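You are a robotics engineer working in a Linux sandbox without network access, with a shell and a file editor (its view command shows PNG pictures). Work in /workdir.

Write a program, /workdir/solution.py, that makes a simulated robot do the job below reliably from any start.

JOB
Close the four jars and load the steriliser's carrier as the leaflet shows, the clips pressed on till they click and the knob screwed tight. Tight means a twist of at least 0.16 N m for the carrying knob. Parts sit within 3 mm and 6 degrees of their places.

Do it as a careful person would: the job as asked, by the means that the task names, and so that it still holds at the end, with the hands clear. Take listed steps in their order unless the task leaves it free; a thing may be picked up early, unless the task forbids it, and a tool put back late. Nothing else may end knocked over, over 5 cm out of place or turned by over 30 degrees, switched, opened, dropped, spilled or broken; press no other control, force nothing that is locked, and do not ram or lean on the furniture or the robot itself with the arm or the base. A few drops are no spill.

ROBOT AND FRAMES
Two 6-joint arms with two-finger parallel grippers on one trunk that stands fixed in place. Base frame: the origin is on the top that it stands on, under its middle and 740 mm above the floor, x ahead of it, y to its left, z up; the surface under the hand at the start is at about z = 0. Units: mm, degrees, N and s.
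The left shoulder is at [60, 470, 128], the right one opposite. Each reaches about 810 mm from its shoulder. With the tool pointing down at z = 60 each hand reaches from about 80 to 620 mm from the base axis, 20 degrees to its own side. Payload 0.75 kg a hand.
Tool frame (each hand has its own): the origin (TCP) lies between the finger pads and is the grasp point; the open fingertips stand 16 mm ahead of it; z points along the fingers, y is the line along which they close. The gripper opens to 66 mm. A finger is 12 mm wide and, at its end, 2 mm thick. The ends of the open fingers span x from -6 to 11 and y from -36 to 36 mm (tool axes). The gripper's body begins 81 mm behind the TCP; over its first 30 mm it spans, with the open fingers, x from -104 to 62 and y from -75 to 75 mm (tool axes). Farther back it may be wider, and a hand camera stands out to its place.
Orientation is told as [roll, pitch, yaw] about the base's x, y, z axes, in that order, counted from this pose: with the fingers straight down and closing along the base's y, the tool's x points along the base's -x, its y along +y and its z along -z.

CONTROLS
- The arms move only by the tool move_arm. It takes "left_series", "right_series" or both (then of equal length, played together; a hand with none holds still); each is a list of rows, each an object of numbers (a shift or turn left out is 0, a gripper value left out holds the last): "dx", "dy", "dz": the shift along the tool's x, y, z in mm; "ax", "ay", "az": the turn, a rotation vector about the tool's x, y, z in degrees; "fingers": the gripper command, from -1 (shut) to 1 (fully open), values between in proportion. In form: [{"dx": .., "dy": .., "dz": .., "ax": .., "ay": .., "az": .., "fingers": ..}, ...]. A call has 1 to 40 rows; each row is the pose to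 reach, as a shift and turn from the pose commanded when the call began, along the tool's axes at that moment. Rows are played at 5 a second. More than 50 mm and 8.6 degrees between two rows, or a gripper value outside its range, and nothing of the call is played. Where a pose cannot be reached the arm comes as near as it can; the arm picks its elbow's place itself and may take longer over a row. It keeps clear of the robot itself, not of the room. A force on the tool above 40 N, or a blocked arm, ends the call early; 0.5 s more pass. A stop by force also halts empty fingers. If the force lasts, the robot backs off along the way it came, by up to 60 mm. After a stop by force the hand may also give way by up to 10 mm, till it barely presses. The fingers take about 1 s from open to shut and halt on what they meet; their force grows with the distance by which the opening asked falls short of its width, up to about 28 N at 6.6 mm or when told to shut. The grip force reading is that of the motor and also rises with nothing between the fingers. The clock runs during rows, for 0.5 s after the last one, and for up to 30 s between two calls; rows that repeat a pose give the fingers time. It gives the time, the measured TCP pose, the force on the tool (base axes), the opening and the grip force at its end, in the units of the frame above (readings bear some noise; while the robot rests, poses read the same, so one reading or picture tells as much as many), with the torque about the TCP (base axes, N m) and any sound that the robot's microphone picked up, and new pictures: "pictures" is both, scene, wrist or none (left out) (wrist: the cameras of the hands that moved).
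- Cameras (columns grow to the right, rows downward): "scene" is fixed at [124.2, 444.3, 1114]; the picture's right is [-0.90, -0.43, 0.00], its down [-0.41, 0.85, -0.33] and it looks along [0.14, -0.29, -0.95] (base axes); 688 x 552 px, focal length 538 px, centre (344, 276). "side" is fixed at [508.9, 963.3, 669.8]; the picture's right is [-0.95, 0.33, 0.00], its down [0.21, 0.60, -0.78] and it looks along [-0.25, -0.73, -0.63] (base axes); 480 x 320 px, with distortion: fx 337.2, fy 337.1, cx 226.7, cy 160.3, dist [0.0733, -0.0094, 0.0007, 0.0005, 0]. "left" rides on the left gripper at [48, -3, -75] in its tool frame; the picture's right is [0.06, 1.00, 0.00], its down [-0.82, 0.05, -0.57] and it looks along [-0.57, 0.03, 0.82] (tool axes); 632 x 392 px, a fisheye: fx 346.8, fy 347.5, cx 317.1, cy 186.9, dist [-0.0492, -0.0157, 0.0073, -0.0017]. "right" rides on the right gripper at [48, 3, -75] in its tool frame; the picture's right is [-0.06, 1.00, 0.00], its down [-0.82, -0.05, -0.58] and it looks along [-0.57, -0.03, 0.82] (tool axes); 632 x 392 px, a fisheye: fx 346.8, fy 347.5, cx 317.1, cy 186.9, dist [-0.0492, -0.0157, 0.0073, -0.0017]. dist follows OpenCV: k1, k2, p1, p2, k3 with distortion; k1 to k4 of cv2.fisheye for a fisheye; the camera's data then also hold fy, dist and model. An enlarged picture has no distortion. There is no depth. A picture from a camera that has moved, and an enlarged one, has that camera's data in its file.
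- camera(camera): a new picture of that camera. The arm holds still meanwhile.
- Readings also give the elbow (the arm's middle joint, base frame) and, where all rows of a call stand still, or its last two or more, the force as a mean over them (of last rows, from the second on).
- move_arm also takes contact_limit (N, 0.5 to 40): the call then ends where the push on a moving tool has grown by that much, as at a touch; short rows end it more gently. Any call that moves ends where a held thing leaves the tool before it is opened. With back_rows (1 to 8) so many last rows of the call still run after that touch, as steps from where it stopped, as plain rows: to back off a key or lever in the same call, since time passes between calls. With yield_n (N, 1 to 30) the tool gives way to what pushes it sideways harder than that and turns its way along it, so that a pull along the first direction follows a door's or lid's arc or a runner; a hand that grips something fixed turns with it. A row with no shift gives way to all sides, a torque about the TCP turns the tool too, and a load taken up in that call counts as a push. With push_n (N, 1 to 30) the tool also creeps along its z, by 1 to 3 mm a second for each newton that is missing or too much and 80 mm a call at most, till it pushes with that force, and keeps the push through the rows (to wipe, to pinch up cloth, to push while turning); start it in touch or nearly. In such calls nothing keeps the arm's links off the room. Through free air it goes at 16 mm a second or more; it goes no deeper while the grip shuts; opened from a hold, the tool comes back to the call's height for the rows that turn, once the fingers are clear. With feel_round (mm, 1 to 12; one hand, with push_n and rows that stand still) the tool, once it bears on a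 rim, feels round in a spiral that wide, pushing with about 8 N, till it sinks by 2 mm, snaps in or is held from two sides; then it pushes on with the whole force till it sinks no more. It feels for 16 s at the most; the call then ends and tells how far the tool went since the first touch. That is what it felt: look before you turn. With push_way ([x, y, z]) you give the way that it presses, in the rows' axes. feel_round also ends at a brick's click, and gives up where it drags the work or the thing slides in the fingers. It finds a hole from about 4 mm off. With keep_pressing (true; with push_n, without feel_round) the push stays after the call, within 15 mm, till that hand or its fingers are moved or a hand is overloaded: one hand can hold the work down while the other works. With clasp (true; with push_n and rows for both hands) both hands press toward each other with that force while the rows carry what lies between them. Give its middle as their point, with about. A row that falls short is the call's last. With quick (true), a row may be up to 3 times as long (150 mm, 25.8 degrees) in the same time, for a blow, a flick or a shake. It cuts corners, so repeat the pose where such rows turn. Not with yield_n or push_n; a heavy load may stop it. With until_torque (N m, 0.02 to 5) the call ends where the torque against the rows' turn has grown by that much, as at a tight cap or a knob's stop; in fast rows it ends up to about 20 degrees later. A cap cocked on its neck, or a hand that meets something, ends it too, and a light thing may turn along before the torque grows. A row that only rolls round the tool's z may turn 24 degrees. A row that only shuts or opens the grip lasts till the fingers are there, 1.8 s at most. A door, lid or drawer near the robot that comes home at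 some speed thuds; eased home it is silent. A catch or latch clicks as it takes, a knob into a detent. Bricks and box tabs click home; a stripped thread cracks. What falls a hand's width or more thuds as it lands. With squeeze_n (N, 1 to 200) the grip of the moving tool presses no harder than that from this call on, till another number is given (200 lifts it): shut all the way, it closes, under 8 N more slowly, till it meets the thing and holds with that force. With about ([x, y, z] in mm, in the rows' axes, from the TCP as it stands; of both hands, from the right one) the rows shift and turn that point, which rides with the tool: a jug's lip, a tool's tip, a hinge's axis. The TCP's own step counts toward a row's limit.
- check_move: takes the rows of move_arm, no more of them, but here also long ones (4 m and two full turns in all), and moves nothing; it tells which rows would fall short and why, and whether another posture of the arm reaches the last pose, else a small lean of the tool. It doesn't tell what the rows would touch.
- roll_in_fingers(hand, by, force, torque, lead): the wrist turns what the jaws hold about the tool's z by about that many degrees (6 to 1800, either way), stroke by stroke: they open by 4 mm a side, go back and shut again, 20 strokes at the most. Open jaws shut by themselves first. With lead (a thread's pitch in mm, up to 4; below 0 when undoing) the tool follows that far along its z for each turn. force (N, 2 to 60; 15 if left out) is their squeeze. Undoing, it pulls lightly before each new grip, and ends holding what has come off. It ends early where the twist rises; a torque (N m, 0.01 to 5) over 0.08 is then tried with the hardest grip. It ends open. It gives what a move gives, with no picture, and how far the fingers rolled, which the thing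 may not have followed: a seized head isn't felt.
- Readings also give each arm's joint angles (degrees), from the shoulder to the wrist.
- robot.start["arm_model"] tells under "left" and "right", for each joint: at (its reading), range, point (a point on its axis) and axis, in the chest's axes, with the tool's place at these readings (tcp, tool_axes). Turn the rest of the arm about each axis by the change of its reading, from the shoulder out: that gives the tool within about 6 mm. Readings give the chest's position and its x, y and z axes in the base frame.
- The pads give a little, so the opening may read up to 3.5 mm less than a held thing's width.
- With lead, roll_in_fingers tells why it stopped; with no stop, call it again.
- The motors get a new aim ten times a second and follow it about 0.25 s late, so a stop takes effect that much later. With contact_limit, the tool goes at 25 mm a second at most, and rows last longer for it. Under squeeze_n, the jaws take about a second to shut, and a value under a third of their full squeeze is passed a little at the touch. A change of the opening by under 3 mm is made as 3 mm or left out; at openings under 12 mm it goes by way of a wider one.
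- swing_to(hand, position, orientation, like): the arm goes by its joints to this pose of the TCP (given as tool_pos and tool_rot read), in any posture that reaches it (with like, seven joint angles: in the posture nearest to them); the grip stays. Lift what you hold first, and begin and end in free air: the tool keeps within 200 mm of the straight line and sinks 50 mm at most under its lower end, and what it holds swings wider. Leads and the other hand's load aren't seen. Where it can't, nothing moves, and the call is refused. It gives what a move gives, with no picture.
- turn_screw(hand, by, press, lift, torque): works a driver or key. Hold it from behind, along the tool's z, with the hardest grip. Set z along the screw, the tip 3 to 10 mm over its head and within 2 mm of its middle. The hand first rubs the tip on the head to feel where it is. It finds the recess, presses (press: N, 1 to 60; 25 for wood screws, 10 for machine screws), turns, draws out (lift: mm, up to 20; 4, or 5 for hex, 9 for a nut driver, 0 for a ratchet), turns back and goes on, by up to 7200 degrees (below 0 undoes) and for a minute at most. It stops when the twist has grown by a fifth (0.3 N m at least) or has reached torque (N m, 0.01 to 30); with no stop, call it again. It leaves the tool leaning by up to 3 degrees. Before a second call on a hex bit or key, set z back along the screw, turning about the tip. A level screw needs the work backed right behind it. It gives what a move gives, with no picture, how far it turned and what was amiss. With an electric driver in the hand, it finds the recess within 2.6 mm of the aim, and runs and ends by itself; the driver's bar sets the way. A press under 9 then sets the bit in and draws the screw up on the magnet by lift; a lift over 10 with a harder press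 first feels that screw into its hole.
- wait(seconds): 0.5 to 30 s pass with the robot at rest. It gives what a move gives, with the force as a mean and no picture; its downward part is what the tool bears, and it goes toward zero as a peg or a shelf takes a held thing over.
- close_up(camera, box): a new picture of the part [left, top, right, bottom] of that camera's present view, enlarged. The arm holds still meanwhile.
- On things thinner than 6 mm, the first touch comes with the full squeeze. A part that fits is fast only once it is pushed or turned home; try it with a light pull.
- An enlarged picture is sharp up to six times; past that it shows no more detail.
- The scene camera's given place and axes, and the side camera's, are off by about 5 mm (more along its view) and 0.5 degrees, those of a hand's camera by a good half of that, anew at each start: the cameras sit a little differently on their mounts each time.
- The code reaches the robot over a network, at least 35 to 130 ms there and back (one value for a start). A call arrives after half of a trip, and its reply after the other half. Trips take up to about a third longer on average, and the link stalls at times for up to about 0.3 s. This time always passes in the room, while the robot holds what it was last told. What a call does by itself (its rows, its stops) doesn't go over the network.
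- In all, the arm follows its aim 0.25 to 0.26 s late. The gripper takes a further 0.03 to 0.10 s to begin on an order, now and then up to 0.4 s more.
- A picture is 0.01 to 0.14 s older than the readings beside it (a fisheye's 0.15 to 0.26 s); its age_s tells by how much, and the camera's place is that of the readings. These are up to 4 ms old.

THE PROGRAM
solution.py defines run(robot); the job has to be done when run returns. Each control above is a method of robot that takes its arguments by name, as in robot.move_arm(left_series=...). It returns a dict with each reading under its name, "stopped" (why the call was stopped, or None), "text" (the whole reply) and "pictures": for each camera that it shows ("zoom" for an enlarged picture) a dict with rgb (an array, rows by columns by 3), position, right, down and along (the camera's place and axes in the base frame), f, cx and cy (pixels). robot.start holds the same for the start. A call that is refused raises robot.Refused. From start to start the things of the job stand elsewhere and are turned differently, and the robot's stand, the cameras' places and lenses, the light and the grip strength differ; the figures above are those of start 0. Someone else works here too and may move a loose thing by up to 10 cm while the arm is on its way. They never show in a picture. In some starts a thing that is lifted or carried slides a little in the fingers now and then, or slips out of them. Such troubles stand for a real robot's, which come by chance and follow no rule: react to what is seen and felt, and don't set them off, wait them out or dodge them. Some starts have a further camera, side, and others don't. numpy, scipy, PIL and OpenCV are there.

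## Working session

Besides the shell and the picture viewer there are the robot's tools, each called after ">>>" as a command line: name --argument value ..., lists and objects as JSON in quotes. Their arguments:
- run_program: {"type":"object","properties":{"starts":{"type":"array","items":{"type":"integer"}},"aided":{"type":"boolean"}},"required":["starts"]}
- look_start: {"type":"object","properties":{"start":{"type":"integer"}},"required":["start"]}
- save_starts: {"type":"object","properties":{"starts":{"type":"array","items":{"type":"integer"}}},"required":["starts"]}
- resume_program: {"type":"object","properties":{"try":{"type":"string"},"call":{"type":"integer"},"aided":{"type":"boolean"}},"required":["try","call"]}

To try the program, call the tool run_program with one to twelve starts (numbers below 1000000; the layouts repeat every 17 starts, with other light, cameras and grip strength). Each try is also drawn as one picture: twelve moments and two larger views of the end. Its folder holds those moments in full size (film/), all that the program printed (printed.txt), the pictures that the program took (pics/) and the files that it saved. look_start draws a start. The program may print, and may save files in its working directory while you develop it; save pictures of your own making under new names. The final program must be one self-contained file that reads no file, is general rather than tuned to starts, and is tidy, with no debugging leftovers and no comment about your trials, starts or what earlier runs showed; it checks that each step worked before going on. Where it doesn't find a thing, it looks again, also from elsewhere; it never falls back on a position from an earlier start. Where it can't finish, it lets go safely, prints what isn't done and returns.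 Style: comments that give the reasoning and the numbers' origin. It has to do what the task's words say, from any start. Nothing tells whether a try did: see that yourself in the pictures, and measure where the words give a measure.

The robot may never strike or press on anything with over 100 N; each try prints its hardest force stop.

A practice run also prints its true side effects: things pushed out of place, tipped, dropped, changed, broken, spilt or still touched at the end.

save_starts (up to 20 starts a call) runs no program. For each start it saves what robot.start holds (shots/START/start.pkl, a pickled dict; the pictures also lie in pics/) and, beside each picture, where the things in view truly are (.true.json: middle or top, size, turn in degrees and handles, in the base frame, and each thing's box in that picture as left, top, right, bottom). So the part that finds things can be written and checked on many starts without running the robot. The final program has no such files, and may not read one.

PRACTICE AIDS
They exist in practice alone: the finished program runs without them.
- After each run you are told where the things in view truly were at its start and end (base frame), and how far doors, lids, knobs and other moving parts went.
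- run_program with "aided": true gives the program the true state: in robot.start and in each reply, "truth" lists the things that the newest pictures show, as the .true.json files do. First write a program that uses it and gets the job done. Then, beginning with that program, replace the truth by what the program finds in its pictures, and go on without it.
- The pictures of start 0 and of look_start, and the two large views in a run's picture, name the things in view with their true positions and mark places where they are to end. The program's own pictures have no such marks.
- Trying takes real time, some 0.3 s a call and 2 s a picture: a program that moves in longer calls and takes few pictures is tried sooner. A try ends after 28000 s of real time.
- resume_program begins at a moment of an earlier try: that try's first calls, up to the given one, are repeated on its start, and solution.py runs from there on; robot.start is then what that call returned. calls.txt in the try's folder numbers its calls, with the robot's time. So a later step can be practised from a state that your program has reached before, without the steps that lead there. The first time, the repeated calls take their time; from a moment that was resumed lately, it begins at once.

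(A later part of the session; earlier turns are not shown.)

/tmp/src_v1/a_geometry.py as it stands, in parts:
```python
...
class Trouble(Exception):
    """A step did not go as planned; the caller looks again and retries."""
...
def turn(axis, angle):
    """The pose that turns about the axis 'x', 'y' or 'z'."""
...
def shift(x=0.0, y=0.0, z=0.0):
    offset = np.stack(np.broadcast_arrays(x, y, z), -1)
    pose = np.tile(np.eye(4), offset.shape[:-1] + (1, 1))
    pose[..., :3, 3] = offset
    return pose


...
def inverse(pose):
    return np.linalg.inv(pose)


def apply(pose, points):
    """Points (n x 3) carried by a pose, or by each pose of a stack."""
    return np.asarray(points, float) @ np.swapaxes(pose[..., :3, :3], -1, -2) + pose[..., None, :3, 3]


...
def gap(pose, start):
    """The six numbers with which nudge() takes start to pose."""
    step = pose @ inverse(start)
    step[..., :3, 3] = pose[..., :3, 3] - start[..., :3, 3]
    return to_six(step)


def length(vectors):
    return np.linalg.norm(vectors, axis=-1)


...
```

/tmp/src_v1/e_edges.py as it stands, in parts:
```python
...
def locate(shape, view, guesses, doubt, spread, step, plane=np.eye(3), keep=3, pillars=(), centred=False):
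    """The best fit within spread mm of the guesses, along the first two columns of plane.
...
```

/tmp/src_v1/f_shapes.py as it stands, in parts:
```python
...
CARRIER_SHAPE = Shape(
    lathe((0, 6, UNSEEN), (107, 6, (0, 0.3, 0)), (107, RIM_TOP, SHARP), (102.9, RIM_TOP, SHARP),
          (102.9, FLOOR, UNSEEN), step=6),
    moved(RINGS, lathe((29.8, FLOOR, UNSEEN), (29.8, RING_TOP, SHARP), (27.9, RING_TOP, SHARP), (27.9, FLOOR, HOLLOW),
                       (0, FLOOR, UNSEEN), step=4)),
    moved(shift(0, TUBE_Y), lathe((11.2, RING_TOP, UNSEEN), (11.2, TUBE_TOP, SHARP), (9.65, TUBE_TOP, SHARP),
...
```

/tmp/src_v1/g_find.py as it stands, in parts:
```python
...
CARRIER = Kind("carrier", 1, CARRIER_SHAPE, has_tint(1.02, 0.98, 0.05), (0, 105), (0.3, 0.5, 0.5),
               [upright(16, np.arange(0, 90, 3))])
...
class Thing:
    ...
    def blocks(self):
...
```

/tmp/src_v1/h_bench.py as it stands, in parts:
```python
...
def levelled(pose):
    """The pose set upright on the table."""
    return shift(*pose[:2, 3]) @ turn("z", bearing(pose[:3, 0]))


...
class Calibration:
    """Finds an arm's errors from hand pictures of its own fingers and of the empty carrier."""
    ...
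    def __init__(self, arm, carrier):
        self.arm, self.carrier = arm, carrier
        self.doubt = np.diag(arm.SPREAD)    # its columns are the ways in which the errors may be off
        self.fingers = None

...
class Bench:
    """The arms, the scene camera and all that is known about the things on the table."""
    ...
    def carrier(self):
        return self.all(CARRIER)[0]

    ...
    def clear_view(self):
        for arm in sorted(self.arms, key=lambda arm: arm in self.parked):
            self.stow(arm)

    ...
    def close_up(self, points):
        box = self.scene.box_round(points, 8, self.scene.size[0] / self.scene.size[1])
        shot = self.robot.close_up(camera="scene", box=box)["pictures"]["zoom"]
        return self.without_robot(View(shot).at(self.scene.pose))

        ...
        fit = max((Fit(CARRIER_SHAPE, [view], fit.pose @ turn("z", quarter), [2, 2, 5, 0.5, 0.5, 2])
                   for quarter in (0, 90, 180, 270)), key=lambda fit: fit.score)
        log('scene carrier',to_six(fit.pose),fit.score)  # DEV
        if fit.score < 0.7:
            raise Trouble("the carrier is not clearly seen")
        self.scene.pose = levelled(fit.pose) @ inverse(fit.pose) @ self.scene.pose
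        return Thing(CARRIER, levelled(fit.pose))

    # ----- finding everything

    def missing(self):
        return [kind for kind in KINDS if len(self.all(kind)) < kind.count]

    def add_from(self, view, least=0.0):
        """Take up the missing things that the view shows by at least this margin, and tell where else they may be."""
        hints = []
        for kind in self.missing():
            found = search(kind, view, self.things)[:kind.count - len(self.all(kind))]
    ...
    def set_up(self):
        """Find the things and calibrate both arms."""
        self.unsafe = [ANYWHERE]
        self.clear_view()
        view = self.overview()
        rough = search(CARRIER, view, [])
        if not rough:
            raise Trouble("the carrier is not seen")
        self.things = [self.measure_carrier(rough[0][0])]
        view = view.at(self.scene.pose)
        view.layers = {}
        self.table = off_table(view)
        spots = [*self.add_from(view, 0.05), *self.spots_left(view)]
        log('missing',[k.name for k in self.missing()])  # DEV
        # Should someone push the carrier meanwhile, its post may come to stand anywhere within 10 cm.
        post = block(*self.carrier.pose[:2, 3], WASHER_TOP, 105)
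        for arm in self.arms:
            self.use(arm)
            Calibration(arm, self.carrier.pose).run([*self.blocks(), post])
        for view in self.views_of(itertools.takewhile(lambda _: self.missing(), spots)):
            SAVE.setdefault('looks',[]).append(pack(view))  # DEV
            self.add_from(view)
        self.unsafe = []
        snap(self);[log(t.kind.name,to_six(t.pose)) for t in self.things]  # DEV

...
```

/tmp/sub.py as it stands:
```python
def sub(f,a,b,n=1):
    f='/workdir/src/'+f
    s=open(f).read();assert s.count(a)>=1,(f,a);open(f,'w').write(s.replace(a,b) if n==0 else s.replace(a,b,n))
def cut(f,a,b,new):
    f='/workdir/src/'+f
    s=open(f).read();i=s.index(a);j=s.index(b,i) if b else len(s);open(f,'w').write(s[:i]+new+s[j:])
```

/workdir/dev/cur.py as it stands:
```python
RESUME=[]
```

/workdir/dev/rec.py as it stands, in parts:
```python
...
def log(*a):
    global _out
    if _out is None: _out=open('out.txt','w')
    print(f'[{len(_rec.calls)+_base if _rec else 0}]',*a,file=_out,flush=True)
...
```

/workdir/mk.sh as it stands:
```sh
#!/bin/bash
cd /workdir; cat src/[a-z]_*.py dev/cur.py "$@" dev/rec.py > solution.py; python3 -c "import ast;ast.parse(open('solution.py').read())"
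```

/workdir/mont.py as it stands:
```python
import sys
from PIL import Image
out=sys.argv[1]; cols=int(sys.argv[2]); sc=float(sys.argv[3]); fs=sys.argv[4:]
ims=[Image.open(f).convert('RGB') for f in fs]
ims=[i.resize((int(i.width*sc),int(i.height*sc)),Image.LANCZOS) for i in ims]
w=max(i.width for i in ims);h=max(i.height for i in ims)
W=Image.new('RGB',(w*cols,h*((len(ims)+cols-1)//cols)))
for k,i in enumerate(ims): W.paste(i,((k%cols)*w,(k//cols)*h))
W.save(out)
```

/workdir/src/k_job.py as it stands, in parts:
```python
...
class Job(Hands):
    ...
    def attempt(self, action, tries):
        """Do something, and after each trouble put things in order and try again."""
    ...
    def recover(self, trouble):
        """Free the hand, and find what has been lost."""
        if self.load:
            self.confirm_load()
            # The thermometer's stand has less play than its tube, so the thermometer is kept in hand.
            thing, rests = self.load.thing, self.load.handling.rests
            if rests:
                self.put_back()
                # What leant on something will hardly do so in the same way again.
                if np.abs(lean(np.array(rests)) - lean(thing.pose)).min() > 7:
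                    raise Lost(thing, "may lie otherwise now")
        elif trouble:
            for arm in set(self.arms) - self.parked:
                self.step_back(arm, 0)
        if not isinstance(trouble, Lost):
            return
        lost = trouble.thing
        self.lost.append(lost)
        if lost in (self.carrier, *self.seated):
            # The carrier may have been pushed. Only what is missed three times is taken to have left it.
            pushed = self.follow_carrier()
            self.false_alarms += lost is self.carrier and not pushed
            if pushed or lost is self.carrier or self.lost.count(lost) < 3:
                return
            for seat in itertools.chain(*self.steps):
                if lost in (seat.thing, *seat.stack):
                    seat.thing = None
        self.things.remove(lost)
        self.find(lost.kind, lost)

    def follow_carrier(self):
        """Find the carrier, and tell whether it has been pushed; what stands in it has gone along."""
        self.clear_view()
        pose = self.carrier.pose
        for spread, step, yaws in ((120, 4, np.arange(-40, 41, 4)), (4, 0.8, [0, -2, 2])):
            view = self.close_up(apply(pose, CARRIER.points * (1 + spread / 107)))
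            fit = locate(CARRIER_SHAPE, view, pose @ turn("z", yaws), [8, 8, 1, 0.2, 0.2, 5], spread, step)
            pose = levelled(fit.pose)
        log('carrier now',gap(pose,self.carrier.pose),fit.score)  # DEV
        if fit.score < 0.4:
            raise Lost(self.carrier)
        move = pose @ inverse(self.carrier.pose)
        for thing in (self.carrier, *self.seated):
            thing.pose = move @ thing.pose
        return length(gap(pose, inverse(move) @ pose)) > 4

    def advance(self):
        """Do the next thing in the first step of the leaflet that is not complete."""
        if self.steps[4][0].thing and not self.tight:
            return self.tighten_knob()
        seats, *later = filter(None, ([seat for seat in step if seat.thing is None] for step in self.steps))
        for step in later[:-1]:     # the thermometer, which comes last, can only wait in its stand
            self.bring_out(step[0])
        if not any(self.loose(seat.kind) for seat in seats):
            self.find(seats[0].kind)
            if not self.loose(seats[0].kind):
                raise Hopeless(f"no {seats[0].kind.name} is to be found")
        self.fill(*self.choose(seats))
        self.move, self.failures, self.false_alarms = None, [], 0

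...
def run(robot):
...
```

```bash
cd /workdir; python3 - <<'E'
exec(open('dev/sub.py').read())
cut('k_job.py',"    def follow_carrier(self):","    def advance(self):","")
sub('k_job.py',"pushed = self.follow_carrier()","pushed = self.follow_carrier(self.seated)")
sub('h_bench.py','''    # ----- finding everything
''','''    def follow_carrier(self, contents=()):
        """Find the carrier anew, and tell whether it has been pushed; its contents have gone along."""
        self.clear_view()
        pose = self.carrier.pose
        for spread, step, yaws in ((120, 4, np.arange(-40, 41, 4)), (4, 0.8, [0, -2, 2])):
            view = self.close_up(apply(pose, CARRIER.points * (1 + spread / 107)))
            fit = locate(CARRIER_SHAPE, view, pose @ turn("z", yaws), [8, 8, 1, 0.2, 0.2, 5], spread, step)
            pose = levelled(fit.pose)
        log('carrier now',gap(pose,self.carrier.pose),fit.score)  # DEV
        if fit.score < 0.4:
            raise Trouble("the carrier is not seen")
        move = pose @ inverse(self.carrier.pose)
        for thing in (self.carrier, *contents):
            thing.pose = move @ thing.pose
        return length(gap(pose, inverse(move) @ pose)) > 4

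    # ----- finding everything
''')
sub('h_bench.py','''            Calibration(arm, self.carrier.pose).run([*self.blocks(), post])
''','''            Calibration(arm, self.carrier.pose).run([*self.blocks(), post])
        if self.follow_carrier():   # its shift would pass for an error of the arms
            raise Trouble("the carrier was pushed while the arms were calibrated on it")
''')
sub('h_bench.py','''        self.arm, self.carrier = arm, carrier
        self.doubt''','''        self.arm, self.carrier = arm, carrier
        arm.errors = arm.USUAL.copy()
        self.doubt''')
E
grep -n "class Lost" -A12 src/*.py; grep -n "def route" -A50 src/d_room.py; grep -n "^def search" -A45 src/g_find.py
```

```text
src/a_geometry.py:25:class Lost(Trouble):
src/a_geometry.py-26-    """A thing is not where it was thought to be."""
src/a_geometry.py-27-
src/a_geometry.py-28-    def __init__(self, thing, how="is not where it was"):
src/a_geometry.py-29-        super().__init__(f"the {thing.kind.name} {how}")
src/a_geometry.py-30-        self.thing = thing
src/a_geometry.py-31-
src/a_geometry.py-32-
src/a_geometry.py-33-# ---------------------------------------------------------------------------------------------
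src/a_geometry.py-34-# Geometry
src/a_geometry.py-35-# ---------------------------------------------------------------------------------------------
src/a_geometry.py-36-
src/a_geometry.py-37-UP = np.array([0.0, 0.0, 1.0])
119:def route(arm, goal, balls, blocks):
120-    """A path to the goal posture: straight if that is free, else up, across and down."""
121-    ends = np.array([arm.joints, goal])
122-    tips, floors = arm.tool(ends)[:, :3, 3], lowest(arm.tool(ends), balls)
123-    gaps = arm_clearance(arm, ends, balls, blocks)
124-
125-    def risk(path):
126-        # On the way the arm trails its path by a centimetre or two, so it needs 28 mm, and it stays
127-        # above a jar's height in case one has been moved. Near the ends it only has to gain room.
128-        tools = arm.tool(path)
129-        far = length(tools[..., None, :3, 3] - tips)
130-        need = np.minimum(28, np.min(gaps + 0.15 * far, -1) - 1)
131-        short = (need - arm_clearance(arm, path, balls, blocks)) / np.maximum(need, 2)
132-        low = np.minimum(95, np.min(floors + 0.6 * far, -1) - 25) - lowest(tools, balls)
133-        return np.where(short.max(-1) < 0.7, 60 * short.max(-1).clip(0) + low.max(-1).clip(0), np.inf)
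134-
135-    if risk(between(*ends)) == 0:
136-        return between(*ends)
137-    outs, ins = (ways_out(arm, end, balls) for end in ends)
138-    out_costs, in_costs = (travel(ways - end) + risk(np.linspace(end, ways, 16, axis=1))
139-                           for end, ways in zip(ends, (outs, ins)))
140-    bounds = out_costs[:, None] + travel(outs[:, None] - ins) + in_costs
141-    best, least = None, np.inf
142-    for i, j in zip(*np.unravel_index(np.argsort(bounds, None), bounds.shape)):
143-        if bounds[i, j] >= least:
144-            break
145-        cost = bounds[i, j] + risk(between(outs[i], ins[j]))
146-        if cost < least:
147-            best, least = between(ends[0], outs[i], ins[j], goal), cost
148-    if best is None:
149-        raise Trouble(f"no free way for the {arm.side} arm")
150-    return best
151-
152-
194:def search(kind, view, others, fallen=False):
195-    """The things of this kind that the view may show beside the others, the surest first.
196-
197-    Each comes with the margin by which its edges fit better than they have to.
198-    """
199-    rests, cue = ([*kind.rests, *kind.fallen], kind.fallen_cue) if fallen else (kind.rests, kind.cue)
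200-    cover = view.at(view.pose)
201-    for other in others:
202-        if {kind, other.kind} not in ({SEAL, RACK}, {THERMOMETER, STAND}):
203-            cover.hide(other.points, 4 * view.scale(other.pose))
204-    found = []
205-    for height in {rest.height for rest in rests}:
206-        for x, y, clearness in patches(kind, cue, view, cover, height):
207-            fits = {rest: locate(kind.shape, cover, shift(x, y) @ turn("z", rest.turns) @ rest.pose,
208-                                 [3 * kind.step, 3 * kind.step, 6, 0.4, 0.4, 10], kind.spread, kind.step)
209-                    for rest in rests if rest.height == height}
210-            rest = max(fits, key=lambda rest: fits[rest].score + 0.08 * (rest is rests[0]))
211-            # Its height is better known from how it rests than from its size in the picture.
212-            fit, sight = fits[rest], fits[rest].pose[:3, 3] - view.eye
213-            thing = Thing(kind, shift(*(sight * (rest.pose[2, 3] - fit.pose[2, 3]) / sight[2])) @ fit.pose)
214-            thing.cue, thing.score, thing.seen = clearness, fit.score, fit.seen  # DEV
215-            found.append((thing, fit.score - kind.enough[1] - (fit.seen < 0.45), fit.score + 0.3 * clearness))
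216-    view.layers = {"table": off_table(view)}      # the others are large, and few are needed twice
217-    found.sort(key=lambda entry: (entry[1] < 0, -entry[2]))
218-    return [(thing, margin) for i, (thing, margin, _) in enumerate(found)
219-            if not any(thing.near(better, 25) for better, _, _ in found[:i])]
220-
221-
222-def tab_turn(view, pose):
223-    """The turn that brings a seal's tab to where the picture shows the ring's colour beside the ring."""
224-    angles = np.arange(-180, 180)
225-    ring, tabs = (view.pixels(apply(pose @ turn("z", angles), grid(*spans, [2.5])))
226-                  for spans in (([25.8], [0]), ([32, 35, 38], [-4, -2, 0, 2, 4])))
227-    hue = np.median(cv2.cvtColor(view.sample(view.colours, ring), cv2.COLOR_RGB2HSV)[..., 0])
228-    filled = np.mean(has_hue(hue, 6)(view.sample(view.colours, tabs)) * view.shows(tabs), 1)
229-    return angles[ndimage.gaussian_filter1d(filled, 2, mode="wrap").argmax()] if filled.max() > 0.5 else 0
230-
231-
232-def ways_to_lie(thing, levels, tips):
233-    """The poses at this thing's place: in each of its rests, on each level, and leaning by the tips."""
234-    kind = thing.kind
235-    rested = np.vstack([turn("z", rest.turns) @ rest.pose for rest in (*kind.rests, *kind.fallen)])
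236-    poses = np.vstack([rested, *(turn("z", around) @ turn("y", tip) @ turn("z", -around) @ rested
237-                                 for tip in tips for around in range(0, 360, 45))])
238-    points = apply(poses, kind.points[::5])
239-    low, high = points.min(1), points.max(1)
```

```bash
cd /workdir; grep -E "TROUBLE|plan |EXAMINE|PLACED|LET GO|SQUARED|PRESSED|truth|found|SURPRISE|BRING" runs/060_start360/out.txt | awk -F'[][]' '$2>1050' | cut -c1-170 | head -120
```

```text
[1052] LET GO clip [1.16 0.69 2.83] 0.08605625075531975 0.6873098354304067
[1052]    truth spring clip [348.0, 15.0, 100.0] 91.0 0 [83.0, 117.0]
[1064] PLACED clip [0. 0. 0.] 0.0 0.0 t 1797.5
[1064]    truth spring clip [348.0, 15.0, 99.0] 91.0 0 [82.0, 116.0]
[1064] plan [('right', 7, 60, [110.0, 200.0]), ('left', 9, 15, [415.0, 53.0])] 3.72
[1074] TROUBLE the clip is not where it was ['  File "solution.py", line 2184, in look_at', '           ~~~~~~~~~~~~^^^^^^^^^^^^^^^^^^^^^^^^^^^^^', '    raise Lost(thing)
[1078]   found clip ['[ 337. -198.    7.] 0.43/0.72', '[388. -80.   7.] 0.31/0.41']
[1084] EXAMINE clip [ 336.61 -197.93    6.99] {0} [] score 0.74 [ 341.09 -188.84    7.09   17.64  116.36  119.41] 88.51310853319401
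[1084]    truth spring clip [348.0, 15.0, 99.0] 91.0 0 [82.0, 116.0]
[1084] plan [('right', 4, 45, [110.0, 200.0]), ('left', 9, 15, [415.0, 53.0])] 3.65
[1109] plan [('left', 9, 15, [415.0, 53.0])] 1.4
[1157] LET GO clip [0.02 1.16 1.27] -0.165600292265367 0.4161421991707061
[1157]    truth spring clip [348.0, 15.0, 99.0] 91.0 0 [82.0, 116.0]
[1159] TROUBLE the clip sits askew ['  File "solution.py", line 2567, in mount', '    ~~~~~~~~~~~~~~~^^^^^^^^^^^^^^^^^^^^^^^^', '    raise Trouble("the clip sits askew")'
[1159] plan [('right', 12, 30, [412.0, 53.0])] 1.56
[1200] LET GO clip [-0.45  2.35  3.15] 0.23821517352990895 0.384137432782233
[1200]    truth spring clip [348.0, 15.0, 99.0] 91.0 0 [82.0, 116.0]
[1216] PLACED clip [0. 0. 0.] 0.0 0.0 t 2038.5
[1216]    truth spring clip [348.0, 15.0, 99.0] 91.0 0 [82.0, 116.0]
[1216] TROUBLE the clip cannot be brought to its place from where it seems to be ['                      ~~~~^^^^^^^^^^^^^^^^^^^^^^^^^^^^^^^^^^^^^^^^^^^^^^^^^^^^^^^^', ' 
[1225]   found clip ['[639. -67.   7.] 0.36/0.65', '[592.  38.   7.] 0.43/0.54', '[ 419. -174.    7.] 0.24/0.52', '[436. -47.   7.] 0.34/0.39']
[1237] EXAMINE clip [638.66 -67.42   7.01] {0} [] score 0.62 [644.7  -67.62   7.81  68.83  69.48  69.64] 89.76872488694038
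[1237]    truth spring clip [618.0, 1.0, 7.0] -87.0 90 [0.0, 14.0]
[1237] EXAMINE clip [638.66 -67.42   7.01] {0} [14, 30] score 0.63 [644.58 -67.82   7.98  68.76  69.42  69.62] 89.69401138977054
[1237]    truth spring clip [618.0, 1.0, 7.0] -87.0 90 [0.0, 14.0]
[1237] plan [('right', 36, 42, [470.0, -434.0]), ('right', 4, 45, [110.0, 200.0]), ('left', 8, 0, [412.0, 144.0])] 6.33
[1243] TROUBLE the clip is not where it was ['  File "solution.py", line 2184, in look_at', '           ~~~~~~~~~~~~^^^^^^^^^^^^^^^^^^^^^^^^^^^^^', '    raise Lost(thing)
[1247]   found clip ['[638. -68.   7.] 0.33/0.71']
[1253] EXAMINE clip [682.83 -97.96   6.99] {0} [] score 0.19 [668.28 -72.56  -0.76  70.    69.41  69.2 ] 90.53265419756876
[1253]    truth spring clip [618.0, 1.0, 7.0] -87.0 90 [0.0, 14.0]
[1253] EXAMINE clip [682.83 -97.96   6.99] {0} [14, 30] score 0.32 [656.05 -83.67  19.09  65.06 -96.58 -46.32] 111.26444871879806
[1253]    truth spring clip [618.0, 1.0, 7.0] -87.0 90 [0.0, 14.0]
[1270]   found clip ['[683. -98.   7.] 0.36/0.72', '[637.   8.   7.] 0.37/0.71', '[493.   9.  17.] 0.56/0.63', '[232. 525.   7.] 0.21/0.56', '[393. -15.   7.] 0.25/0.53',
[1279] EXAMINE clip [636.96   8.02   7.  ] {0} [] score 0.22 [600.97  26.48   8.74  79.93 -48.44 -47.19] 89.94906479676827
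[1279]    truth spring clip [618.0, 1.0, 7.0] -87.0 90 [0.0, 14.0]
[1279] EXAMINE clip [636.96   8.02   7.  ] {0} [14, 30] score 0.28 [620.52   8.64  12.91  94.2   -9.35  10.79] 94.46809374413088
[1279]    truth spring clip [618.0, 1.0, 7.0] -87.0 90 [0.0, 14.0]
[1279]   found clip ['[638. -68.   7.] 0.33/0.71']
[1279]   found clip ['[683. -98.   7.] 0.36/0.72', '[637.   8.   7.] 0.37/0.71', '[493.  13.  17.] 0.60/0.63', '[394.   8.  17.] 0.48/0.62', '[232. 525.   7.] 0.21/0.56',
[1288]   found clip []
[1288]   found clip []
[1294]   found clip []
[1294]   found clip []
[1297]   found clip []
[1297]   found clip ['[272. 103.   7.] 0.33/0.45']
[1304]   found clip ['[ 141. -317.   17.] 0.23/0.69']
[1310] EXAMINE clip [ 140.8  -317.44   16.9 ] {0} [] score 0.37 [ 152.66 -323.19   10.37 -134.87 -114.71    5.15] 175.6042200445191
[1310]    truth spring clip [348.0, 15.0, 99.0] 91.0 0 [82.0, 116.0]
[1310] EXAMINE clip [ 140.8  -317.44   16.9 ] {0} [14, 30] score 0.53 [ 156.24 -304.67   16.4   132.02  113.57  -20.23] 165.9495929843323
[1310]    truth spring clip [348.0, 15.0, 99.0] 91.0 0 [82.0, 116.0]
[1310] plan [('right', 29, 42, [393.0, -435.0]), ('right', 4, 45, [110.0, 200.0]), ('left', 8, 0, [412.0, 144.0])] 6.35
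[1340] plan [('right', 4, 45, [110.0, 200.0]), ('left', 8, 0, [412.0, 144.0])] 3.31
[1367] plan [('left', 8, 0, [412.0, 144.0])] 1.1
[1388] TROUBLE the clip hangs askew ['  File "solution.py", line 2229, in raise_load', '    ~~~~~~~~~~^^^^^^^^^^', '    raise Trouble(f"the {self.thing.kind.name} hangs a
[1393] plan [('left', 10, 15, [319.0, 141.0])] 1.21
[1426] LET GO clip [ 0.31 -0.57  1.36] 0.42306981500873064 0.45489922182071674
[1426]    truth spring clip [348.0, 15.0, 99.0] 91.0 0 [82.0, 116.0]
[1434] PLACED clip [0. 0. 0.] 0.0 0.0 t 2465.6
[1434]    truth spring clip [348.0, 15.0, 99.0] 91.0 0 [82.0, 116.0]
[1434] plan [('right', 36, 42, [470.0, -434.0]), ('right', 4, 45, [110.0, 200.0]), ('left', 8, 0, [412.0, 144.0])] 5.84
[1445] TROUBLE the clip is not where it was ['  File "solution.py", line 2184, in look_at', '           ~~~~~~~~~~~~^^^^^^^^^^^^^^^^^^^^^^^^^^^^^', '    raise Lost(thing)
[1449]   found clip ['[ 142. -315.   17.] 0.23/0.52']
[1455] EXAMINE clip [ 142.15 -314.78   16.9 ] {0} [] score 0.37 [ 134.93 -321.36   24.5    -3.22   -2.92   80.72] 3.9956024860100117
[1455]    truth spring clip [348.0, 15.0, 99.0] 91.0 0 [82.0, 116.0]
[1455] EXAMINE clip [ 142.15 -314.78   16.9 ] {0} [14, 30] score 0.41 [ 140.19 -310.65   14.89  134.31  118.22   17.42] 168.8779305658123
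[1455]    truth spring clip [348.0, 15.0, 99.0] 91.0 0 [82.0, 116.0]
[1461] EXAMINE clip [ 157.68 -301.61   25.07] {0, 18} [] score 0.35 [ 162.18 -302.77   32.44  137.16  116.51   -0.21] 179.86044096875077
[1461]    truth spring clip [348.0, 15.0, 99.0] 91.0 0 [82.0, 116.0]
[1461] EXAMINE clip [ 157.68 -301.61   25.07] {0, 18} [14, 30] score 0.35 [ 162.18 -302.77   32.44  137.16  116.51   -0.21] 179.86044096875077
[1461]    truth spring clip [348.0, 15.0, 99.0] 91.0 0 [82.0, 116.0]
[1478]   found clip ['[637.   8.   7.] 0.37/0.72', '[493.  12.  17.] 0.55/0.63', '[234. 523.   7.] 0.21/0.56', '[52. -2.  7.] 0.25/0.53', '[393. -15.   7.] 0.25/0.51', '[
[1488] EXAMINE clip [636.96   8.04   7.  ] {0} [] score 0.20 [601.62  22.41   0.32  80.71 -47.92 -49.65] 89.95188069872431
[1488]    truth spring clip [618.0, 1.0, 7.0] -87.0 90 [0.0, 14.0]
[1488] EXAMINE clip [636.96   8.04   7.  ] {0} [14, 30] score 0.28 [620.46   8.89  12.7   90.57 -10.55  11.06] 90.98917223611139
[1488]    truth spring clip [618.0, 1.0, 7.0] -87.0 90 [0.0, 14.0]
[1494] EXAMINE clip [492.75  12.43  16.89] {0} [] score 0.29 [465.74 -19.66   8.43  87.94   0.61  -0.56] 87.93799926880774
[1494]    truth spring clip [618.0, 1.0, 7.0] -87.0 90 [0.0, 14.0]
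[1494] EXAMINE clip [492.75  12.43  16.89] {0} [14, 30] score 0.30 [ 467.15  -13.27    8.55   -3.83 -176.88   26.44] 162.9658494323355
[1494]    truth spring clip [618.0, 1.0, 7.0] -87.0 90 [0.0, 14.0]
[1494]   found clip ['[ 142. -315.   17.] 0.23/0.52']
[1494]   found clip ['[637.   8.   7.] 0.37/0.72', '[493.  12.  17.] 0.60/0.63', '[392. 107.  17.] 0.57/0.63', '[388.   4.   7.] 0.46/0.56', '[234. 523.   7.] 0.21/0.56',
[1502]   found clip []
[1502]   found clip []
[1508]   found clip []
[1508]   found clip []
[1511]   found clip []
[1511]   found clip ['[273. 108.   7.] 0.36/0.47']
[1518]   found clip ['[ 141. -318.   17.] 0.25/0.68']
[1518]   found clip ['[ 141. -318.   17.] 0.25/0.68']
[1524]   found clip ['[ 145. -290.   17.] 0.19/0.58', '[193. -59.   7.] 0.32/0.55', '[ 158. -210.   17.] 0.23/0.53', '[ 149. -330.    7.] 0.23/0.53', '[400. -84.   7.] 0.
[1534] EXAMINE clip [ 144.84 -289.56   16.9 ] {0} [] score 0.42 [ 139.32 -314.06   16.03  132.97  112.96    5.71] 173.3951639731552
[1534]    truth spring clip [348.0, 15.0, 99.0] 91.0 0 [82.0, 116.0]
[1534] EXAMINE clip [ 144.84 -289.56   16.9 ] {0} [14, 30] score 0.45 [ 143.84 -310.3     3.26  134.23  118.4    16.87] 169.23176656232656
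[1534]    truth spring clip [348.0, 15.0, 99.0] 91.0 0 [82.0, 116.0]
[1540] EXAMINE clip [193.3  -59.11   7.  ] {0} [] score 0.32 [182.75 -68.08   7.63 135.11 116.31  -0.48] 178.25493138225966
[1540]    truth spring clip [348.0, 15.0, 99.0] 91.0 0 [82.0, 116.0]
[1540] EXAMINE clip [193.3  -59.11   7.  ] {0} [14, 30] score 0.32 [182.75 -68.08   7.63 135.11 116.31  -0.48] 178.25493138225966
[1540]    truth spring clip [348.0, 15.0, 99.0] 91.0 0 [82.0, 116.0]
[1540]   found clip ['[ 145. -290.   17.] 0.19/0.58', '[193. -59.   7.] 0.32/0.55', '[ 158. -210.   17.] 0.23/0.53', '[ 149. -330.    7.] 0.23/0.53', '[400. -84.   7.] 0.
[1543]   found clip []
[1543]   found clip []
[1549]   found clip ['[527. 544.   7.] 0.47/0.49']
[1555] EXAMINE clip [527.24 544.06   7.  ] {0} [] score 0.44 [ 525.21  551.25    5.89 -125.87 -125.81    2.29] 177.49780944282136
[1555]    truth spring clip [618.0, 1.0, 7.0] -87.0 90 [0.0, 14.0]
[1555] EXAMINE clip [527.24 544.06   7.  ] {0} [14, 30] score 0.44 [ 525.21  551.25    5.89 -125.87 -125.81    2.29] 177.49780944282136
[1555]    truth spring clip [618.0, 1.0, 7.0] -87.0 90 [0.0, 14.0]
[1555]   found clip ['[527. 544.   7.] 0.47/0.49', '[398. 185.   7.] 0.21/0.46', '[289. 144.   7.] 0.34/0.42']
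[1561]   found clip []
[1561]   found clip ['[279.  61.   7.] 0.34/0.47']
[1568]   found clip ['[206. -32.   7.] 0.32/0.46']
[1578] EXAMINE clip [206.09 -31.58   7.  ] {0} [] score 0.34 [199.07 -60.79  -2.72  73.34  63.58  61.75] 90.75776121406226
[1578]    truth spring clip [348.0, 15.0, 99.0] 91.0 0 [82.0, 116.0]
[1578] EXAMINE clip [206.09 -31.58   7.  ] {0} [14, 30] score 0.34 [199.07 -60.79  -2.72  73.34  63.58  61.75] 90.75776121406226
[1578]    truth spring clip [348.0, 15.0, 99.0] 91.0 0 [82.0, 116.0]
[1578]   found clip ['[206. -32.   7.] 0.32/0.46']
[1581]   found clip []
[1581]   found clip []
[1584]   found clip ['[441. -23.   7.] 0.33/0.54']
[1586] SURPRISE [-0.17  4.58  2.5   2.83  1.25 -2.46] [ 56.01  41.04  38.68 -28.13  92.4  -63.5 ]
[1587] TROUBLE the right arm is held up ['  File "solution.py", line 487, in follow', '    ~~~~~~~~~~^^^^^^^^^^^^^^^^^^^^^^^^^^^^^^^^^^^^^^^^^', '    raise Trouble(f"the 
```

```bash
cd /workdir; grep -E "TROUBLE|plan |EXAMINE|PLACED|found|SURPRISE|BRING" runs/060_start360/out.txt | awk -F'[][]' '($2>930 && $2<1066) || $2>1586' | cut -c1-150 | head -50; python3 mont.py /tmp/m3.png 3 0.55 runs/060_start360/film/00_*.png runs/060_start360/film/08_*.png runs/060_start360/film/11_*.png
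```

```text
[995] PLACED lid [ 1.27 -0.26  1.48] 0.3236236399305401 1.1979705635477447 t 1674.0
[995] plan [('right', 6, 60, [321.0, 50.0])] 2.68
[1005] TROUBLE the clip is not where it was ['  File "solution.py", line 2184, in look_at', '           ~~~~~~~~~~~~^^^^^^^^^^^^^^^^^^^^^^^^^^^^^', ' 
[1012]   found clip ['[168.  30.   7.] 0.39/0.77', '[ 166. -339.   17.] 0.19/0.63', '[632. -66.   7.] 0.33/0.55', '[588.  39.   7.] 0.25/0.56', '[469.
[1018] EXAMINE clip [167.94  29.69   7.  ] {0} [] score 0.72 [159.28  33.15   6.93  60.59 -82.25 -81.72] 90.47973166218476
[1018] plan [('left', 6, 60, [321.0, 50.0])] 2.78
[1064] PLACED clip [0. 0. 0.] 0.0 0.0 t 1797.5
[1064] plan [('right', 7, 60, [110.0, 200.0]), ('left', 9, 15, [415.0, 53.0])] 3.72
[1587] TROUBLE the right arm is held up ['  File "solution.py", line 487, in follow', '    ~~~~~~~~~~^^^^^^^^^^^^^^^^^^^^^^^^^^^^^^^^^^^^^^^^^', '    
[1604]   found clip ['[637.   8.   7.] 0.37/0.73', '[493.   9.  17.] 0.56/0.63', '[232. 525.   7.] 0.21/0.58', '[53. -2.  7.] 0.25/0.53', '[393. -15. 
[1613] EXAMINE clip [637.36   7.75   7.  ] {0} [] score 0.21 [600.13  22.75   8.19  79.67 -48.51 -49.19] 89.47370519687553
[1613] EXAMINE clip [637.36   7.75   7.  ] {0} [14, 30] score 0.25 [618.73  17.98  20.54  86.65  -9.38  11.5 ] 86.96233067454236
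[1619] EXAMINE clip [492.78   8.66  16.9 ] {0} [] score 0.28 [468.66 -20.49   6.69  87.89  -1.24  -0.63] 87.89367234922273
[1619] EXAMINE clip [492.78   8.66  16.9 ] {0} [14, 30] score 0.28 [468.66 -20.49   6.69  87.89  -1.24  -0.63] 87.89367234922273
[1619]   found clip ['[637.   8.   7.] 0.37/0.73', '[392. 107.  17.] 0.57/0.63', '[493.   9.  17.] 0.60/0.62', '[232. 525.   7.] 0.21/0.58', '[388.   
[1626] EXAMINE clip [392.07 107.19  16.89] {0, 96, 102, 12, 114, 24, 90} [] score 0.33 [ 394.91  110.2    96.53  -10.82 -178.72    0.95] 178.869718875
[1626] EXAMINE clip [392.07 107.19  16.89] {0, 96, 102, 12, 114, 24, 90} [14, 30] score 0.33 [ 394.91  110.2    96.53  -10.82 -178.72    0.95] 178.869
[1635]   found clip []
[1635]   found clip []
[1641]   found clip []
[1641]   found clip []
[1644]   found clip []
[1644]   found clip ['[273. 111.   7.] 0.29/0.49']
[1651]   found clip ['[ 141. -318.   17.] 0.22/0.67']
[1657] EXAMINE clip [ 141.08 -317.58   16.9 ] {0} [] score 0.39 [ 154.3  -319.58   15.26    1.52    0.56   79.38] 1.4926061033658402
[1657] EXAMINE clip [ 141.08 -317.58   16.9 ] {0} [14, 30] score 0.49 [ 154.37 -313.86   12.75  134.37  115.31  -16.55] 169.10353823897213
[1657] plan [('right', 33, 42, [470.0, -406.0]), ('right', 4, 45, [110.0, 200.0]), ('left', 8, 0, [412.0, 144.0])] 5.85
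[1663] TROUBLE the clip is not where it was ['  File "solution.py", line 2184, in look_at', '           ~~~~~~~~~~~~^^^^^^^^^^^^^^^^^^^^^^^^^^^^^', ' 
[1667]   found clip ['[ 154. -318.   17.] 0.21/0.69']
[1673] EXAMINE clip [ 154.1  -318.27   16.9 ] {0, 18} [] score 0.34 [ 160.96 -307.54   32.07 -137.03 -116.33    1.1 ] 179.25531017926548
[1673] EXAMINE clip [ 154.1  -318.27   16.9 ] {0, 18} [14, 30] score 0.34 [ 160.96 -307.54   32.07 -137.03 -116.33    1.1 ] 179.25531017926548
[1690]   found clip ['[637.   8.   7.] 0.37/0.71', '[493.   9.  17.] 0.56/0.63', '[233. 525.   7.] 0.21/0.57', '[53. -2.  7.] 0.25/0.53', '[393. -15. 
[1699] EXAMINE clip [636.95   8.07   7.  ] {0} [] score 0.22 [601.92  23.     3.83  80.75 -48.17 -47.63] 90.41148387402558
[1699] EXAMINE clip [636.95   8.07   7.  ] {0} [14, 30] score 0.25 [620.64   8.45  12.78  95.26 -10.14  11.3 ] 95.58466231067439
[1705] EXAMINE clip [492.77   8.61  16.89] {0} [] score 0.27 [465.9  -19.51   8.12  88.27  -0.35   0.31] 88.27408423510359
[1705] EXAMINE clip [492.77   8.61  16.89] {0} [14, 30] score 0.27 [465.9  -19.51   8.12  88.27  -0.35   0.31] 88.27408423510359
[1705]   found clip ['[ 154. -318.   17.] 0.21/0.69']
[1705]   found clip ['[637.   8.   7.] 0.37/0.71', '[392. 107.  17.] 0.57/0.64', '[493.   9.  17.] 0.60/0.63', '[388.   4.   7.] 0.46/0.56', '[233. 52
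[1712] EXAMINE clip [392.03 107.34  16.89] {0, 96, 102, 12, 114, 24, 90} [] score 0.30 [ 395.52  110.93   95.1    -7.24 -178.07    0.87] 178.133075261
[1712] EXAMINE clip [392.03 107.34  16.89] {0, 96, 102, 12, 114, 24, 90} [14, 30] score 0.30 [ 395.52  110.93   95.1    -7.24 -178.07    0.87] 178.133
[1721]   found clip []
[1721]   found clip []
[1727]   found clip []
[1727]   found clip []
[1730]   found clip []
[1730]   found clip ['[273. 106.   7.] 0.30/0.47']
[1737]   found clip ['[ 141. -318.   17.] 0.24/0.63']
[1743] EXAMINE clip [ 140.89 -317.53   16.9 ] {0} [] score 0.38 [ 153.52 -320.6    14.46    2.41    1.27   80.8 ] 2.507190900666273
[1743] EXAMINE clip [ 140.89 -317.53   16.9 ] {0} [14, 30] score 0.50 [ 143.06 -317.26   12.16 -130.18 -111.86   18.54] 165.6468493781674
[1743] plan [('right', 35, 30, [470.0, -394.0]), ('right', 4, 45, [110.0, 200.0]), ('left', 8, 0, [412.0, 144.0])] 5.71
```

View /tmp/m3.png

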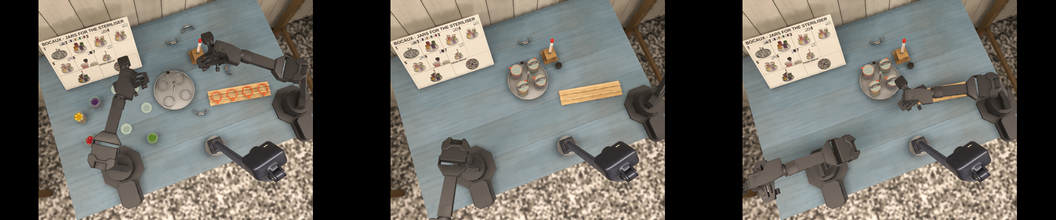

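```bash
cd /workdir; cat > dev/x2.py <<'E'
_mc=Bench.measure_carrier;_cnt=[0]
def _fake(self,rough):
    t=_mc(self,rough);_cnt[0]+=1
    if _cnt[0]==1:
        d=[(-47,27),(10,-9),(-20,-22)][int(abs(self.robot.start['left_tool_pos'][1])*10)%3];log('FAKE',d)
        t.pose=shift(*d)@t.pose
    return t
Bench.measure_carrier=_fake
Job.work=lambda self:self.attempt(self.advance,10)
E
./mk.sh dev/x2.py
```

```text
(no output)
```

>>> run_program --starts '[360,358,355]' --aided true

```text
start 360: the program ran to its end; ended at 447 s after 219 calls; force stops 0; side effects: none; picture: runs/061_start360/film.png
truly, at the start (base frame, mm): jar carrier middle [347.0, 91.0, 74.0], turned -88.0 degrees; cherry jar middle [232.0, 567.0, 41.0], turned 160.0 degrees; rubber seal middle [232.0, -103.0, 18.0], turned 170.0 degrees; glass lid middle [458.0, 374.0, 9.0], turned -13.0 degrees; bean jar middle [138.0, 280.0, 41.0], turned 84.0 degrees; rubber seal middle [218.0, -186.0, 18.0], turned 170.0 degrees; glass lid middle [432.0, 288.0, 9.0], turned -95.0 degrees; mirabelle jar middle [365.0, 589.0, 41.0], turned 24.0 degrees; rubber seal middle [203.0, -269.0, 18.0], turned 170.0 degrees; glass lid middle [309.0, 258.0, 9.0], turned 96.0 degrees; damson jar middle [409.0, 491.0, 41.0], turned 161.0 degrees; rubber seal middle [189.0, -352.0, 18.0], turned 170.0 degrees; glass lid middle [239.0, 391.0, 9.0], turned -2.0 degrees; preserving thermometer middle [491.0, -96.0, 98.0], turned -92.0 degrees; spring clip middle [192.0, 0.0, 7.0], turned -108.0 degrees; spring clip middle [618.0, 1.0, 7.0], turned -87.0 degrees
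truly, at the end (base frame, mm): jar carrier middle [347.0, 91.0, 74.0], turned -88.0 degrees; cherry jar middle [232.0, 567.0, 41.0], turned 160.0 degrees; rubber seal middle [232.0, -103.0, 18.0], turned 170.0 degrees; glass lid middle [458.0, 374.0, 9.0], turned -13.0 degrees; bean jar middle [138.0, 280.0, 41.0], turned 84.0 degrees; rubber seal middle [218.0, -186.0, 18.0], turned 170.0 degrees; glass lid middle [432.0, 288.0, 9.0], turned -95.0 degrees; mirabelle jar middle [365.0, 589.0, 41.0], turned 24.0 degrees; rubber seal middle [203.0, -269.0, 18.0], turned 170.0 degrees; glass lid middle [309.0, 258.0, 9.0], turned 96.0 degrees; damson jar middle [303.0, 42.0, 53.0], turned 58.0 degrees; rubber seal middle [189.0, -352.0, 18.0], turned 170.0 degrees; glass lid middle [239.0, 391.0, 9.0], turned -2.0 degrees; preserving thermometer middle [491.0, -96.0, 98.0], turned -92.0 degrees; spring clip middle [192.0, 0.0, 7.0], turned -108.0 degrees; spring clip middle [618.0, 1.0, 7.0], turned -87.0 degrees
Trouble: the carrier was pushed while the arms were calibrated on it
Not done: cherry jar not in place (1); bean jar not in place (1); mirabelle jar not in place (1); seal not in place (4); lid not in place (4); clip not in place (4); knob not in place (1); thermometer not in place (1); knob not tight

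start 358: the program ran to its end; ended at 373 s after 185 calls; force stops 0; side effects: none; picture: runs/061_start358/film.png
truly, at the start (base frame, mm): jar carrier middle [189.0, 20.0, 74.0], turned 168.0 degrees; cherry jar middle [491.0, 249.0, 41.0], turned 135.0 degrees; rubber seal middle [246.0, -193.0, 18.0], turned 180.0 degrees; glass lid middle [432.0, 152.0, 9.0], turned 85.0 degrees; bean jar middle [441.0, 21.0, 41.0], turned -140.0 degrees; rubber seal middle [246.0, -277.0, 18.0], turned 180.0 degrees; glass lid middle [45.0, 261.0, 9.0], turned -31.0 degrees; mirabelle jar middle [262.0, 522.0, 41.0], turned -23.0 degrees; rubber seal middle [245.0, -361.0, 18.0], turned 180.0 degrees; glass lid middle [184.0, 273.0, 9.0], turned 97.0 degrees; damson jar middle [480.0, 412.0, 41.0], turned 40.0 degrees; rubber seal middle [245.0, -445.0, 18.0], turned 180.0 degrees; glass lid middle [347.0, 314.0, 9.0], turned -41.0 degrees; preserving thermometer middle [568.0, -118.0, 98.0], turned -87.0 degrees; spring clip middle [77.0, -177.0, 7.0], turned -4.0 degrees; spring clip middle [454.0, -484.0, 7.0], turned 175.0 degrees
truly, at the end (base frame, mm): jar carrier middle [188.0, 104.0, 74.0], turned 168.0 degrees; cherry jar middle [224.0, 48.0, 53.0], turned 93.0 degrees; rubber seal middle [246.0, -193.0, 18.0], turned 180.0 degrees; glass lid middle [432.0, 152.0, 9.0], turned 85.0 degrees; bean jar middle [441.0, 21.0, 41.0], turned -140.0 degrees; rubber seal middle [246.0, -277.0, 18.0], turned 180.0 degrees; glass lid middle [45.0, 261.0, 9.0], turned -31.0 degrees; mirabelle jar middle [262.0, 522.0, 41.0], turned -23.0 degrees; rubber seal middle [245.0, -361.0, 18.0], turned 180.0 degrees; glass lid middle [184.0, 273.0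, 9.0], turned 97.0 degrees; damson jar middle [480.0, 412.0, 41.0], turned 40.0 degrees; rubber seal middle [245.0, -445.0, 18.0], turned 180.0 degrees; glass lid middle [347.0, 314.0, 9.0], turned -41.0 degrees; preserving thermometer middle [568.0, -118.0, 98.0], turned -87.0 degrees; spring clip middle [77.0, -177.0, 7.0], turned -4.0 degrees; spring clip middle [454.0, -484.0, 7.0], turned 175.0 degrees
Trouble: the left camera's views of the carrier do not agree
Not done: bean jar not in place (1); mirabelle jar not in place (1); damson jar not in place (1); seal not in place (4); lid not in place (4); clip not in place (4); knob not in place (1); thermometer not in place (1); knob not tight

start 355: the program ran to its end; ended at 425 s after 219 calls; force stops 0; side effects: none; picture: runs/061_start355/film.png
truly, at the start (base frame, mm): jar carrier middle [420.0, -49.0, 74.0], turned -91.0 degrees; cherry jar middle [220.0, 66.0, 41.0], turned 126.0 degrees; rubber seal middle [201.0, -246.0, 18.0], turned -164.0 degrees; glass lid middle [313.0, 187.0, 9.0], turned -174.0 degrees; bean jar middle [223.0, -35.0, 41.0], turned 2.0 degrees; rubber seal middle [224.0, -327.0, 18.0], turned -164.0 degrees; glass lid middle [425.0, 517.0, 9.0], turned 27.0 degrees; mirabelle jar middle [216.0, 215.0, 41.0], turned 41.0 degrees; rubber seal middle [247.0, -408.0, 18.0], turned -164.0 degrees; glass lid middle [494.0, 225.0, 9.0], turned 12.0 degrees; damson jar middle [402.0, 307.0, 41.0], turned 91.0 degrees; rubber seal middle [270.0, -489.0, 18.0], turned -164.0 degrees; glass lid middle [244.0, 323.0, 9.0], turned -92.0 degrees; preserving thermometer middle [542.0, -304.0, 98.0], turned -96.0 degrees; spring clip middle [574.0, -104.0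, 7.0], turned -111.0 degrees; spring clip middle [234.0, -112.0, 7.0], turned 175.0 degrees
truly, at the end (base frame, mm): jar carrier middle [420.0, -49.0, 74.0], turned -91.0 degrees; cherry jar middle [220.0, 66.0, 41.0], turned 126.0 degrees; rubber seal middle [201.0, -246.0, 18.0], turned -164.0 degrees; glass lid middle [313.0, 187.0, 9.0], turned -174.0 degrees; bean jar middle [467.0, -97.0, 53.0], turned 19.0 degrees; rubber seal middle [224.0, -327.0, 18.0], turned -164.0 degrees; glass lid middle [425.0, 517.0, 9.0], turned 27.0 degrees; mirabelle jar middle [216.0, 215.0, 41.0], turned 41.0 degrees; rubber seal middle [247.0, -408.0, 18.0], turned -164.0 degrees; glass lid middle [494.0, 225.0, 9.0], turned 12.0 degrees; damson jar middle [402.0, 307.0, 41.0], turned 91.0 degrees; rubber seal middle [270.0, -489.0, 18.0], turned -164.0 degrees; glass lid middle [244.0, 323.0, 9.0], turned -92.0 degrees; preserving thermometer middle [542.0, -304.0, 98.0], turned -96.0 degrees; spring clip middle [504.0, -431.0, 7.0], turned 1.0 degrees; spring clip middle [234.0, -112.0, 7.0], turned 175.0 degrees
Trouble: the left camera's views of the carrier do not agree
Not done: cherry jar not in place (1); mirabelle jar not in place (1); damson jar not in place (1); seal not in place (4); lid not in place (4); clip not in place (4); knob not in place (1); thermometer not in place (1); knob not tight
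```

```bash
cd /workdir; for r in runs/061_*; do echo $r; grep -E "FAKE|TROUBLE|scene carrier|carrier now|PLACED|measure.*jar" $r/out.txt | cut -c1-130; done
```

```text
runs/061_start355
[22] scene carrier [426.54 -58.16  -2.6   -0.29  -0.36 -90.61] 0.9173809458433162
[22] FAKE (-47, 27)
[53] TROUBLE the left camera's views of the carrier do not agree ['  File "solution.py", line 1623, in set_up', '    ~~~~~~~~~~~~~
[70] scene carrier [426.53 -58.16   0.02  -0.     0.   -90.61] 0.9183621327432395
[144] carrier now [ 0.03 -0.02  0.    0.    0.   -0.01] 0.9171813991803558
[186] measure bean jar moved [-1.12  0.69  0.97  0.05  0.11 -0.63] score 0.81 seen 1.00
[191] measure bean jar moved [-0.25  0.06 -0.05  0.14  0.04  1.24] score 0.83 seen 1.00
[215] measure bean jar moved [-1.25 -2.83  0.02 -1.96  0.9   1.56] score 0.73 seen 1.00
[215] PLACED bean jar [ 1.51 -0.26  0.42] 1.644522929136258 1.8018164691729688 t 411.8
runs/061_start358
[23] scene carrier [187.29  32.88  -3.05   0.47  -0.58 168.36] 0.9230538485095822
[23] FAKE (-47, 27)
[53] TROUBLE the left camera's views of the carrier do not agree ['  File "solution.py", line 1623, in set_up', '    ~~~~~~~~~~~~~
[70] scene carrier [186.55 116.3   -0.04  -0.03  -0.01 168.62] 0.9202989940374814
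[145] carrier now [0.01 0.02 0.   0.   0.   0.  ] 0.9257497725078464
[151] measure cherry jar moved [-1.06 -0.83  0.95 -0.18  0.34  0.63] score 0.88 seen 1.00
[156] measure cherry jar moved [ 0.05 -0.1   0.13  0.03 -0.07  0.56] score 0.88 seen 1.00
[181] measure cherry jar moved [-0.72  0.28 -0.27  0.19  0.36 -0.01] score 0.84 seen 1.00
[181] PLACED cherry jar [0.1  1.09 0.75] -0.1700909873900116 0.18454397735836328 t 358.8
runs/061_start360
[22] scene carrier [366.06  97.34   7.23   0.82  -0.43 -87.94] 0.9085174071031269
[22] FAKE (-47, 27)
[96] carrier now [ 46.98 -27.     0.     0.     0.     0.01] 0.9034100815170313
[96] TROUBLE the carrier was pushed while the arms were calibrated on it ['Traceback (most recent call last):', '    return action
[109] scene carrier [366.02  97.37   0.12   0.02   0.04 -87.93] 0.914724526497771
[180] carrier now [-0.02 -0.01  0.    0.    0.   -0.  ] 0.9050053225082424
[186] measure damson jar moved [-0.68 -0.28  0.92  0.22  0.14 -2.08] score 0.81 seen 1.00
[191] measure damson jar moved [ 0.3   0.04 -0.12 -0.06 -0.    0.1 ] score 0.85 seen 1.00
[215] measure damson jar moved [-0.   -0.38 -0.08 -0.19  0.07  1.18] score 0.78 seen 1.00
[215] PLACED damson jar [1.12 0.99 0.86] 1.285173194137366 0.0709454950129088 t 433.6
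```

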